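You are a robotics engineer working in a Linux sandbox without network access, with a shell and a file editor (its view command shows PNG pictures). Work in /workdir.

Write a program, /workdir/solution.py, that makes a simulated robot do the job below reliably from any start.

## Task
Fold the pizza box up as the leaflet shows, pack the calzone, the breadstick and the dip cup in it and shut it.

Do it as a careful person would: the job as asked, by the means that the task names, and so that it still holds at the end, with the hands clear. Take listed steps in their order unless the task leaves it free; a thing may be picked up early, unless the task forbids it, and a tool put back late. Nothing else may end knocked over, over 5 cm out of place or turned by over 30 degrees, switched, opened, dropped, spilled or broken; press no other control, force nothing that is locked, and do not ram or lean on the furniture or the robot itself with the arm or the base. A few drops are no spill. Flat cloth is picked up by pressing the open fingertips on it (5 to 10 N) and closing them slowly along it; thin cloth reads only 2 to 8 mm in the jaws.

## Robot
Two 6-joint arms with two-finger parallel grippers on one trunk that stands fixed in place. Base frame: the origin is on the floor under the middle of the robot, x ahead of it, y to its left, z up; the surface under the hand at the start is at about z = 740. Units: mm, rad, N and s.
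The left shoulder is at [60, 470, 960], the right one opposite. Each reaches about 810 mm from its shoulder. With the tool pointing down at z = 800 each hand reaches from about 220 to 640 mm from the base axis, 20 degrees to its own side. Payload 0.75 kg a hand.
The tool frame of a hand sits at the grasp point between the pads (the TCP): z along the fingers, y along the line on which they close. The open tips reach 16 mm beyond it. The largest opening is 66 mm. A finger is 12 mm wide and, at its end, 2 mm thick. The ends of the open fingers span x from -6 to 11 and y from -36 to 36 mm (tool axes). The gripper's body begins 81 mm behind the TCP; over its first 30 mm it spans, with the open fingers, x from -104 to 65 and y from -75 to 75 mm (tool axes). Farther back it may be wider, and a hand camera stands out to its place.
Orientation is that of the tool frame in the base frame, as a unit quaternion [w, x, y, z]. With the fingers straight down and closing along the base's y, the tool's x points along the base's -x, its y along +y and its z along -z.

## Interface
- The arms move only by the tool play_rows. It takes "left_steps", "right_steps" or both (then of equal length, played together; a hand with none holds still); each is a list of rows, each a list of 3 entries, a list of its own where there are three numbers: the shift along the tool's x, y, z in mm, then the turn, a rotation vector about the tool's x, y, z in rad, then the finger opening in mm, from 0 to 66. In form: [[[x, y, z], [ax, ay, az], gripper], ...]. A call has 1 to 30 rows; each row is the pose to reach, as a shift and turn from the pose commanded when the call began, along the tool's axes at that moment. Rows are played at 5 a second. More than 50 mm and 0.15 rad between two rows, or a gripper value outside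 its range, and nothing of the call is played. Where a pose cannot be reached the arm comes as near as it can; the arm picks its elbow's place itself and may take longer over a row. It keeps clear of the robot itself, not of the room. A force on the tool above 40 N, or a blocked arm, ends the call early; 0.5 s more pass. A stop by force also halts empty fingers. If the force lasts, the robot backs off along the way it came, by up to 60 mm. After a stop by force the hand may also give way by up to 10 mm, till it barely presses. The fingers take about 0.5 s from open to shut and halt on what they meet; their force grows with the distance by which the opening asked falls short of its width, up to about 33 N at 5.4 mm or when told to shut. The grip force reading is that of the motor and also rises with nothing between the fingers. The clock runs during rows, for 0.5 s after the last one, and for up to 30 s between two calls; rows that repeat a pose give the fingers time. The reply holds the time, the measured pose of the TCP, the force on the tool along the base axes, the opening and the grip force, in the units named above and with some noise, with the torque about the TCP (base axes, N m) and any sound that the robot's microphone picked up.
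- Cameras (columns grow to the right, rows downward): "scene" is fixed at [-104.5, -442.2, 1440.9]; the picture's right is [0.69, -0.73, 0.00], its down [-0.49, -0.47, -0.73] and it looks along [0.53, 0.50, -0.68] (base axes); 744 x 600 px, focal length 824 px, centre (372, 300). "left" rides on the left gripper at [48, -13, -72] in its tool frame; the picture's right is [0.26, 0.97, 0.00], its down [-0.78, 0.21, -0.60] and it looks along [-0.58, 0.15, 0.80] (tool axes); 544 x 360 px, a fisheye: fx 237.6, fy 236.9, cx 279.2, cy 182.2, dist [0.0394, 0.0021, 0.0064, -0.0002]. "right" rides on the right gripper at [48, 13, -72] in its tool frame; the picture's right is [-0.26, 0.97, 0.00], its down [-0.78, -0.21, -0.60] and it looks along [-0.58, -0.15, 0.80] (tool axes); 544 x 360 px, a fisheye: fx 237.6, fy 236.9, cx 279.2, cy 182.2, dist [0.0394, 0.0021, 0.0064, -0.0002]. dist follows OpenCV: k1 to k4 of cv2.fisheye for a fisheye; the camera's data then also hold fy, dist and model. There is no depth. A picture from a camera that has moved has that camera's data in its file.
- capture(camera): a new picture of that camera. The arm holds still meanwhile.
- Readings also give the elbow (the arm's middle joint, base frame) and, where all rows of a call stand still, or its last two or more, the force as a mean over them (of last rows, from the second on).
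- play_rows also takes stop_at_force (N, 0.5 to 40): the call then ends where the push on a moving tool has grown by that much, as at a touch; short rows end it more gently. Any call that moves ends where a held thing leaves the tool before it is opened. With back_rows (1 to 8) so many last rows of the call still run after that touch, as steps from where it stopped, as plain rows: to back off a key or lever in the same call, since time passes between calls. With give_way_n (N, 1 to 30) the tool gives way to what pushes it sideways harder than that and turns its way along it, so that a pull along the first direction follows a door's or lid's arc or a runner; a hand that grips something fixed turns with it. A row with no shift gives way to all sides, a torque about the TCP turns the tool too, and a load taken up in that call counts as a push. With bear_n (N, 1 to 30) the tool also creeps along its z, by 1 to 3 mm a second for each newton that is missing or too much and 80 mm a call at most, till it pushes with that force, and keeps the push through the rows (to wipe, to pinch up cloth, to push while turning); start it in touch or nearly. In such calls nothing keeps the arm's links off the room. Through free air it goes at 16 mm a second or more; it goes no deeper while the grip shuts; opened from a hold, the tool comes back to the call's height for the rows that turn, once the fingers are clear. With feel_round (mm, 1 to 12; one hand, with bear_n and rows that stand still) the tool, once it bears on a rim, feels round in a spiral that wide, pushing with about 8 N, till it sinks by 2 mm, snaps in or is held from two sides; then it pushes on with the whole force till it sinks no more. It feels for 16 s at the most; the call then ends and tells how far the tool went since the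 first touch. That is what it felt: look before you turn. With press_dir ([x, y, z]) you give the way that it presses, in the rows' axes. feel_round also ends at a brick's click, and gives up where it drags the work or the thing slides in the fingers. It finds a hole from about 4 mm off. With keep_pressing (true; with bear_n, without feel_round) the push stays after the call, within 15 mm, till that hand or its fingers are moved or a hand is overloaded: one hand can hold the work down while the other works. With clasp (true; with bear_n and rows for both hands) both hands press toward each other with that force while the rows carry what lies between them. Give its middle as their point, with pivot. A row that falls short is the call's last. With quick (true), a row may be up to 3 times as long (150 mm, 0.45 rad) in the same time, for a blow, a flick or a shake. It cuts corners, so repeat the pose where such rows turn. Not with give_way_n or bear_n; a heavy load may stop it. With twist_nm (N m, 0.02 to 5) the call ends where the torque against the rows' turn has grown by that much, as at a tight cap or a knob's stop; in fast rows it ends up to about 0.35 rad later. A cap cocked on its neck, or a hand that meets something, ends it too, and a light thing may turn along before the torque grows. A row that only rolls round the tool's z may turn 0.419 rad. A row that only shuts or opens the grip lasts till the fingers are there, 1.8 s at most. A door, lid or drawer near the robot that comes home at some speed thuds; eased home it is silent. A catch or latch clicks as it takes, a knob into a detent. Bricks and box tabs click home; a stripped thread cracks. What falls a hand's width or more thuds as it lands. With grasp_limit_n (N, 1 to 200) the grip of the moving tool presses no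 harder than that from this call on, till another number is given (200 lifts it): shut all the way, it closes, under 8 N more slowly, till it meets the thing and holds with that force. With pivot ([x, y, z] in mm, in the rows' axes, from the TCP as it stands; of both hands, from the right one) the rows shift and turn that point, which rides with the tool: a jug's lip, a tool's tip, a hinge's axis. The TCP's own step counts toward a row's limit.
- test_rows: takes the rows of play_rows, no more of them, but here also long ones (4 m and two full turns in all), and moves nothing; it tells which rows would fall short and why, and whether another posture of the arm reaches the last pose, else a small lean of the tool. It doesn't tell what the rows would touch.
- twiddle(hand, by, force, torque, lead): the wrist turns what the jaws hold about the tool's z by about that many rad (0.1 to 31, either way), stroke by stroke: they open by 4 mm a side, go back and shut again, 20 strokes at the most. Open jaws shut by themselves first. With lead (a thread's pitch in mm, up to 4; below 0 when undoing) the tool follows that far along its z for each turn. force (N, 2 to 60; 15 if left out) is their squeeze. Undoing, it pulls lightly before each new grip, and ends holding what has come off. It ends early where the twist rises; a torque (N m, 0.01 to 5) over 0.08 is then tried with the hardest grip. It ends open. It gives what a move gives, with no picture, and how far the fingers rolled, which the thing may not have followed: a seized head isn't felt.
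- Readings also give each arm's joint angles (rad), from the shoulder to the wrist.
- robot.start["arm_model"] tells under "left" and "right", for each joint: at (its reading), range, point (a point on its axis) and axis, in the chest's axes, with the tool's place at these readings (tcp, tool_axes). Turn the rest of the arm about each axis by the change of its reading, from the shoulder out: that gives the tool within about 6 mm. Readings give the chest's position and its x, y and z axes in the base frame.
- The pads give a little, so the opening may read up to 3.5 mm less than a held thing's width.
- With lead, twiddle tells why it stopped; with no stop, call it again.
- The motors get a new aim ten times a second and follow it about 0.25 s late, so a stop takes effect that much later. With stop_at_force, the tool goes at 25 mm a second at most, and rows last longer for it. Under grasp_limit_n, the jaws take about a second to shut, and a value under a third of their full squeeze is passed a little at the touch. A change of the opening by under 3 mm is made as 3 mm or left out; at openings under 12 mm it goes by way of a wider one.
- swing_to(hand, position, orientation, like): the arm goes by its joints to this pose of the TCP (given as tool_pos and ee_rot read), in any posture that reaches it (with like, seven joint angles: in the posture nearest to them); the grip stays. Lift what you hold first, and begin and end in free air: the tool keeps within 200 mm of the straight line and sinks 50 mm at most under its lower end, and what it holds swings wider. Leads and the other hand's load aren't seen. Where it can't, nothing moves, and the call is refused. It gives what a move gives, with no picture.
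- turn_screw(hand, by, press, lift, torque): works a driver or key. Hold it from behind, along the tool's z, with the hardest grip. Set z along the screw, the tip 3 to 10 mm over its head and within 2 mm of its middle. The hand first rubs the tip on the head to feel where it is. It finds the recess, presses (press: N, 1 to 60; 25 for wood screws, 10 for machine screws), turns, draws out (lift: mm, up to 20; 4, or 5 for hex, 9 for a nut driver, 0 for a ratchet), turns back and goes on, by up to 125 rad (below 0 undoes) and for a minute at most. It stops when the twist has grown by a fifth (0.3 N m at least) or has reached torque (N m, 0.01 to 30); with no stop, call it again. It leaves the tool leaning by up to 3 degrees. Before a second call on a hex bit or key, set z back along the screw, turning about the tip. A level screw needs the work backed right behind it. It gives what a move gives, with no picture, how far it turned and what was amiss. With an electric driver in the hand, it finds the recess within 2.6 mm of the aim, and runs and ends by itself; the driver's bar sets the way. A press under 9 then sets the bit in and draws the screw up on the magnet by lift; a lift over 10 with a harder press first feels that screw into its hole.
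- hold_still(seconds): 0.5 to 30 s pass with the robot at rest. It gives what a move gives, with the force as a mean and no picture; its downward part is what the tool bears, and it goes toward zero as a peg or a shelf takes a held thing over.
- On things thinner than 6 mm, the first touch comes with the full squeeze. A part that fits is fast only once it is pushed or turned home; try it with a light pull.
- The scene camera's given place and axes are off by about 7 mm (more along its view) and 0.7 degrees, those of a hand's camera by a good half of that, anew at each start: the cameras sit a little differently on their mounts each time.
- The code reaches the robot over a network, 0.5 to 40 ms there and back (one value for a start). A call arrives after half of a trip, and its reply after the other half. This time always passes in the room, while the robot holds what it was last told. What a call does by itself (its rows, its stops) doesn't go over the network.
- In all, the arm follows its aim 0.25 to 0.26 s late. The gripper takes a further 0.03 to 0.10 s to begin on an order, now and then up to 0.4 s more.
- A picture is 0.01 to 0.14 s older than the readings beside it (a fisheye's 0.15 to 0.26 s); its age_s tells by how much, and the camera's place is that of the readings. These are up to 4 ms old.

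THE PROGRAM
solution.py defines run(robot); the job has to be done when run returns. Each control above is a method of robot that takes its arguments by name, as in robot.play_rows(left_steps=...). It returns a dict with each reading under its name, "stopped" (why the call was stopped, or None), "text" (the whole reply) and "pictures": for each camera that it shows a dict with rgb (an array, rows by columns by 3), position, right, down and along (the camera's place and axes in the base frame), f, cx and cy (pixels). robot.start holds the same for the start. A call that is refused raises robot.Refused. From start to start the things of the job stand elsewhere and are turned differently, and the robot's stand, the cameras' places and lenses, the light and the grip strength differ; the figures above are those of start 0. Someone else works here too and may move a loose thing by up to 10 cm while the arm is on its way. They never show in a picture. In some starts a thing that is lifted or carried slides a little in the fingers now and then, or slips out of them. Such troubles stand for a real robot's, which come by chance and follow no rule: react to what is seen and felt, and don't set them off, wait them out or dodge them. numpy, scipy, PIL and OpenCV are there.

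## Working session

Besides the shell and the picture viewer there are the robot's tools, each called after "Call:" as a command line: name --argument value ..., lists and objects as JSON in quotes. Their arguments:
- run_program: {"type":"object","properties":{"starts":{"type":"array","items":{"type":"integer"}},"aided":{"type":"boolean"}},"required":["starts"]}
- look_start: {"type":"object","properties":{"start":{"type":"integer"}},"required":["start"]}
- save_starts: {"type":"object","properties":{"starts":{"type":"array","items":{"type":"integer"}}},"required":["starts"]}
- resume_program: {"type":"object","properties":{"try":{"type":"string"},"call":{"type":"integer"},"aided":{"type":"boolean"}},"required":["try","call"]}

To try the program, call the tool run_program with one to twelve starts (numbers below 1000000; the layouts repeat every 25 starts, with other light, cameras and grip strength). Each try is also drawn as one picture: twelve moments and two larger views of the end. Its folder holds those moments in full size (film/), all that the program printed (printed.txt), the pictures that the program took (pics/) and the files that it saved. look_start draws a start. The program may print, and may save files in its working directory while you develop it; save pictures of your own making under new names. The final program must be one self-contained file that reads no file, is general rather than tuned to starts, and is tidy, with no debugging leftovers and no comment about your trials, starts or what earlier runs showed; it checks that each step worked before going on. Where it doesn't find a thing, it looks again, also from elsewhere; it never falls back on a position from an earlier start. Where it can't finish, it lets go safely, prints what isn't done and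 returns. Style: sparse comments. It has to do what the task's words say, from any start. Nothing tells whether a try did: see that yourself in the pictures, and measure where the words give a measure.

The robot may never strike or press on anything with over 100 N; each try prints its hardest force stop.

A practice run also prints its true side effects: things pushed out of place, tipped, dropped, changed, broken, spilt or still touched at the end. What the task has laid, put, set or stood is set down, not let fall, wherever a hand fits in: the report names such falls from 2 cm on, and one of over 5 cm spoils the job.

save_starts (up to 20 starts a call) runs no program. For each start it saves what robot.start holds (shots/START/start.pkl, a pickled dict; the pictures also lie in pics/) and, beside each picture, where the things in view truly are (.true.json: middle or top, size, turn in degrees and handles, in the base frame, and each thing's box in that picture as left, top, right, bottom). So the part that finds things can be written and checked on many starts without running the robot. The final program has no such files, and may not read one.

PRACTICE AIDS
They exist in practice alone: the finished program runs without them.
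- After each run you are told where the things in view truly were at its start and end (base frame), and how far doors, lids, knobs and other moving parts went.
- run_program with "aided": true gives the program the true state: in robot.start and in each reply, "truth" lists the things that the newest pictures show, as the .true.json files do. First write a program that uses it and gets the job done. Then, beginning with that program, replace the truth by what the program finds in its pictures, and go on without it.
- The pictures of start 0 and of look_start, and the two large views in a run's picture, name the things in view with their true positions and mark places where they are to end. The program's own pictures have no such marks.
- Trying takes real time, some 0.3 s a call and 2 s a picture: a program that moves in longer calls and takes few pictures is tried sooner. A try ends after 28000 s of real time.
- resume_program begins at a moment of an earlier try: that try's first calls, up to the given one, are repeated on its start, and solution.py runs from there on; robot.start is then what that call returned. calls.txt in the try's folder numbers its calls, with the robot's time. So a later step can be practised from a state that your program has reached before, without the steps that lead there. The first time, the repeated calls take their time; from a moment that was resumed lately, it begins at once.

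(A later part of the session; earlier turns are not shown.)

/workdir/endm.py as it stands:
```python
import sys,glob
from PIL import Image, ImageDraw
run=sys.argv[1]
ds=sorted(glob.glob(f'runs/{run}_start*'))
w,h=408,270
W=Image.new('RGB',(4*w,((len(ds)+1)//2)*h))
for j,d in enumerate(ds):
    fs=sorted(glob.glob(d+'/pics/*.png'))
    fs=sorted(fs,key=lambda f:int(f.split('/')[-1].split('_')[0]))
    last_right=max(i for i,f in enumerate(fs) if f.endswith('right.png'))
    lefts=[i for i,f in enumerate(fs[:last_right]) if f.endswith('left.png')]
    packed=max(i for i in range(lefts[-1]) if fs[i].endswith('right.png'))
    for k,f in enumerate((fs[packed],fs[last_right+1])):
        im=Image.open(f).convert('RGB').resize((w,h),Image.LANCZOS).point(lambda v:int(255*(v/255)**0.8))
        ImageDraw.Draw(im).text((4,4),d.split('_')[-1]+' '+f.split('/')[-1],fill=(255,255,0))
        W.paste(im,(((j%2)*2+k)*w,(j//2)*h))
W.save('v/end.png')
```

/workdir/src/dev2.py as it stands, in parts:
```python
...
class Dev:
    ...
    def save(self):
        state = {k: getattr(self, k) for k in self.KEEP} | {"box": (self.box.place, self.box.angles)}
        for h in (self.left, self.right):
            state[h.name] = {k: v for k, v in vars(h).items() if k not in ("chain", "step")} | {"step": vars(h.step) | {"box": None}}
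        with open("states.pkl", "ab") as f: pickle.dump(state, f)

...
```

```bash
cd /workdir && python3 endm.py 116 && cp v/end.png v/end116.png && python3 endm.py 117 && cp v/end.png v/end117.png && md5sum solution.py
```

```text
94de9c077ef669adfad2a63fbecd00a1  solution.py
```

View /workdir/v/end116.png

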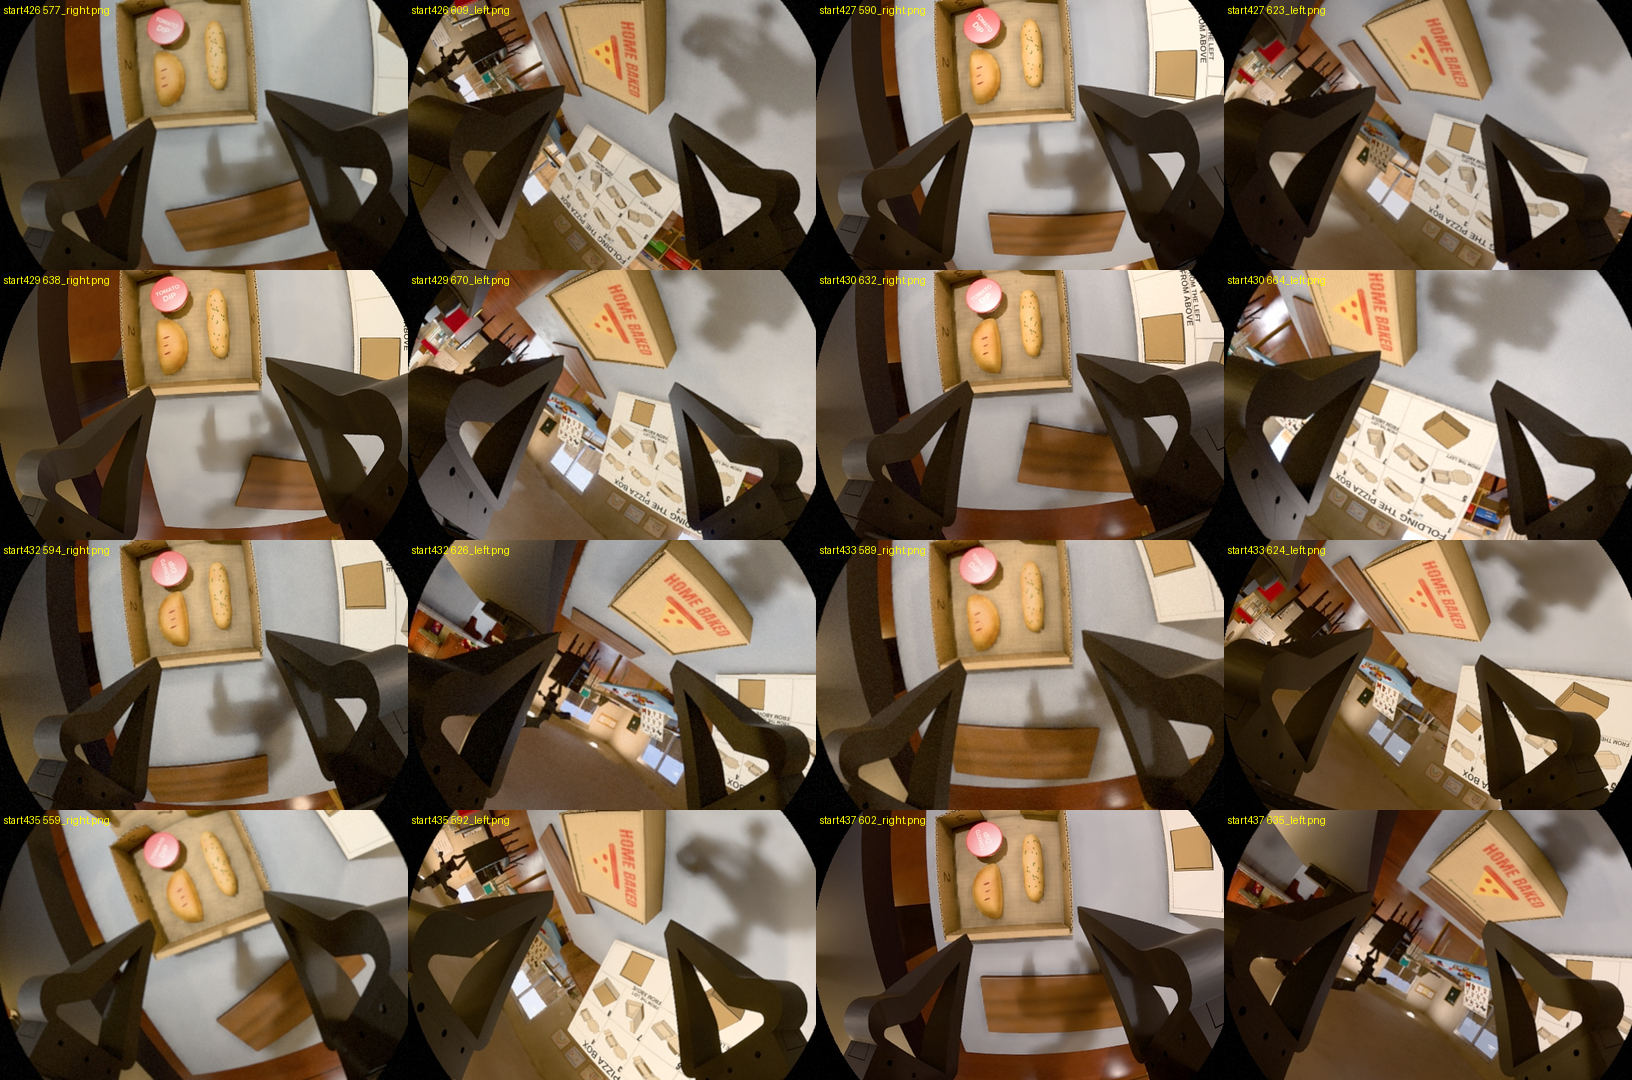

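View /workdir/v/end117.png

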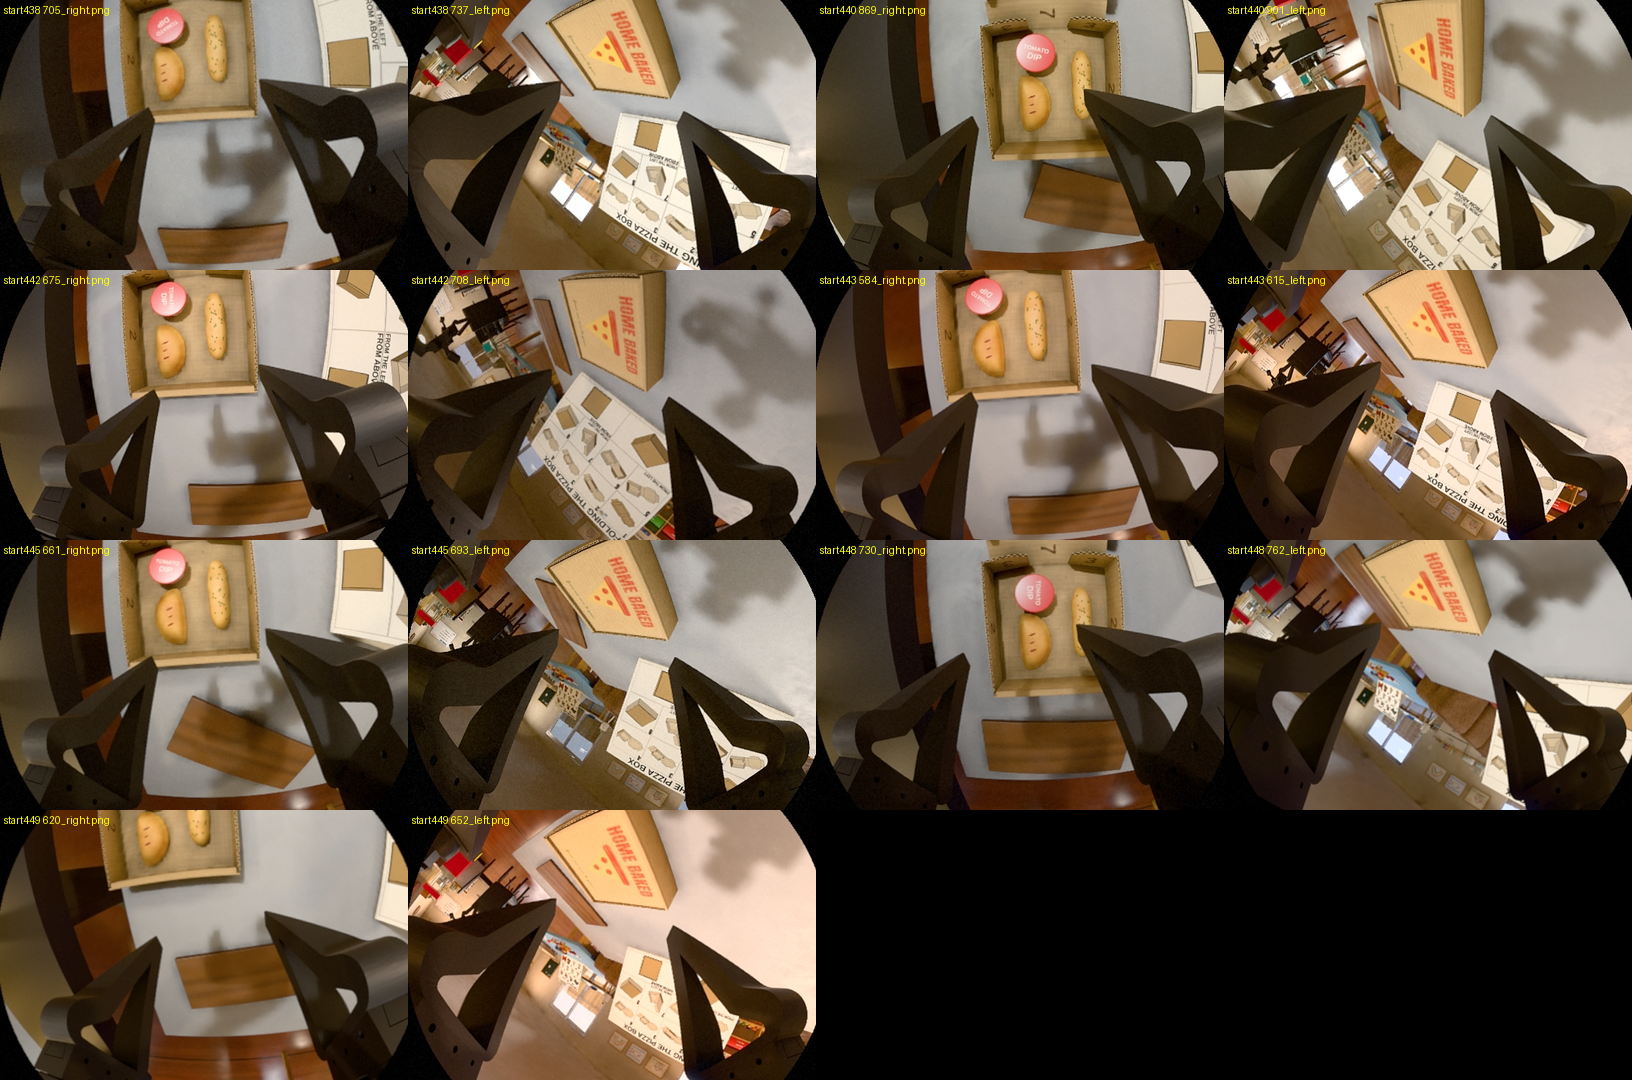

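```bash
cd /workdir && python3 - <<'P'
import glob
from PIL import Image
fs=sorted(glob.glob('runs/117_start449/pics/*.png'),key=lambda f:int(f.split('/')[-1].split('_')[0]))
fs=[f for f in fs if 615<=int(f.split('/')[-1].split('_')[0])<=630][:4]; print(fs)
W=Image.new('RGB',(1088,720))
for i,f in enumerate(fs): W.paste(Image.open(f).convert('RGB'),(i%2*544,i//2*360))
W.save('v/c449.png')
P
cmp solution.py runs/117_start449/solution.py && echo same
```

```text
['runs/117_start449/pics/616_right.png', 'runs/117_start449/pics/618_right.png', 'runs/117_start449/pics/620_right.png', 'runs/117_start449/pics/623_left.png']
same
```

View /workdir/v/c449.png

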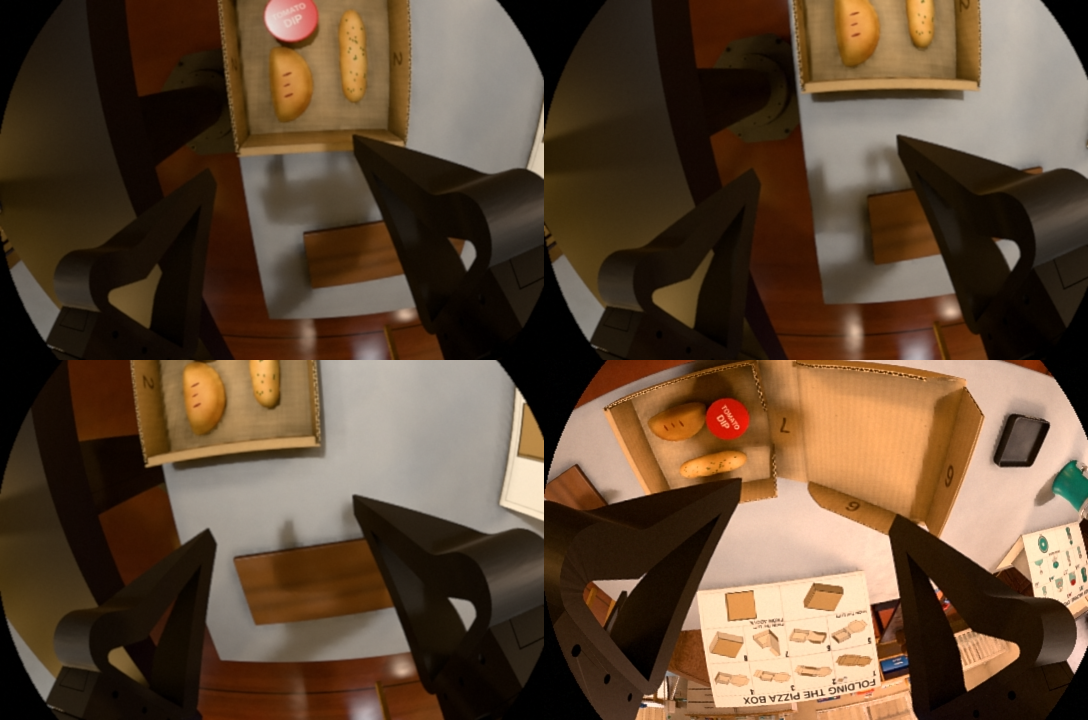

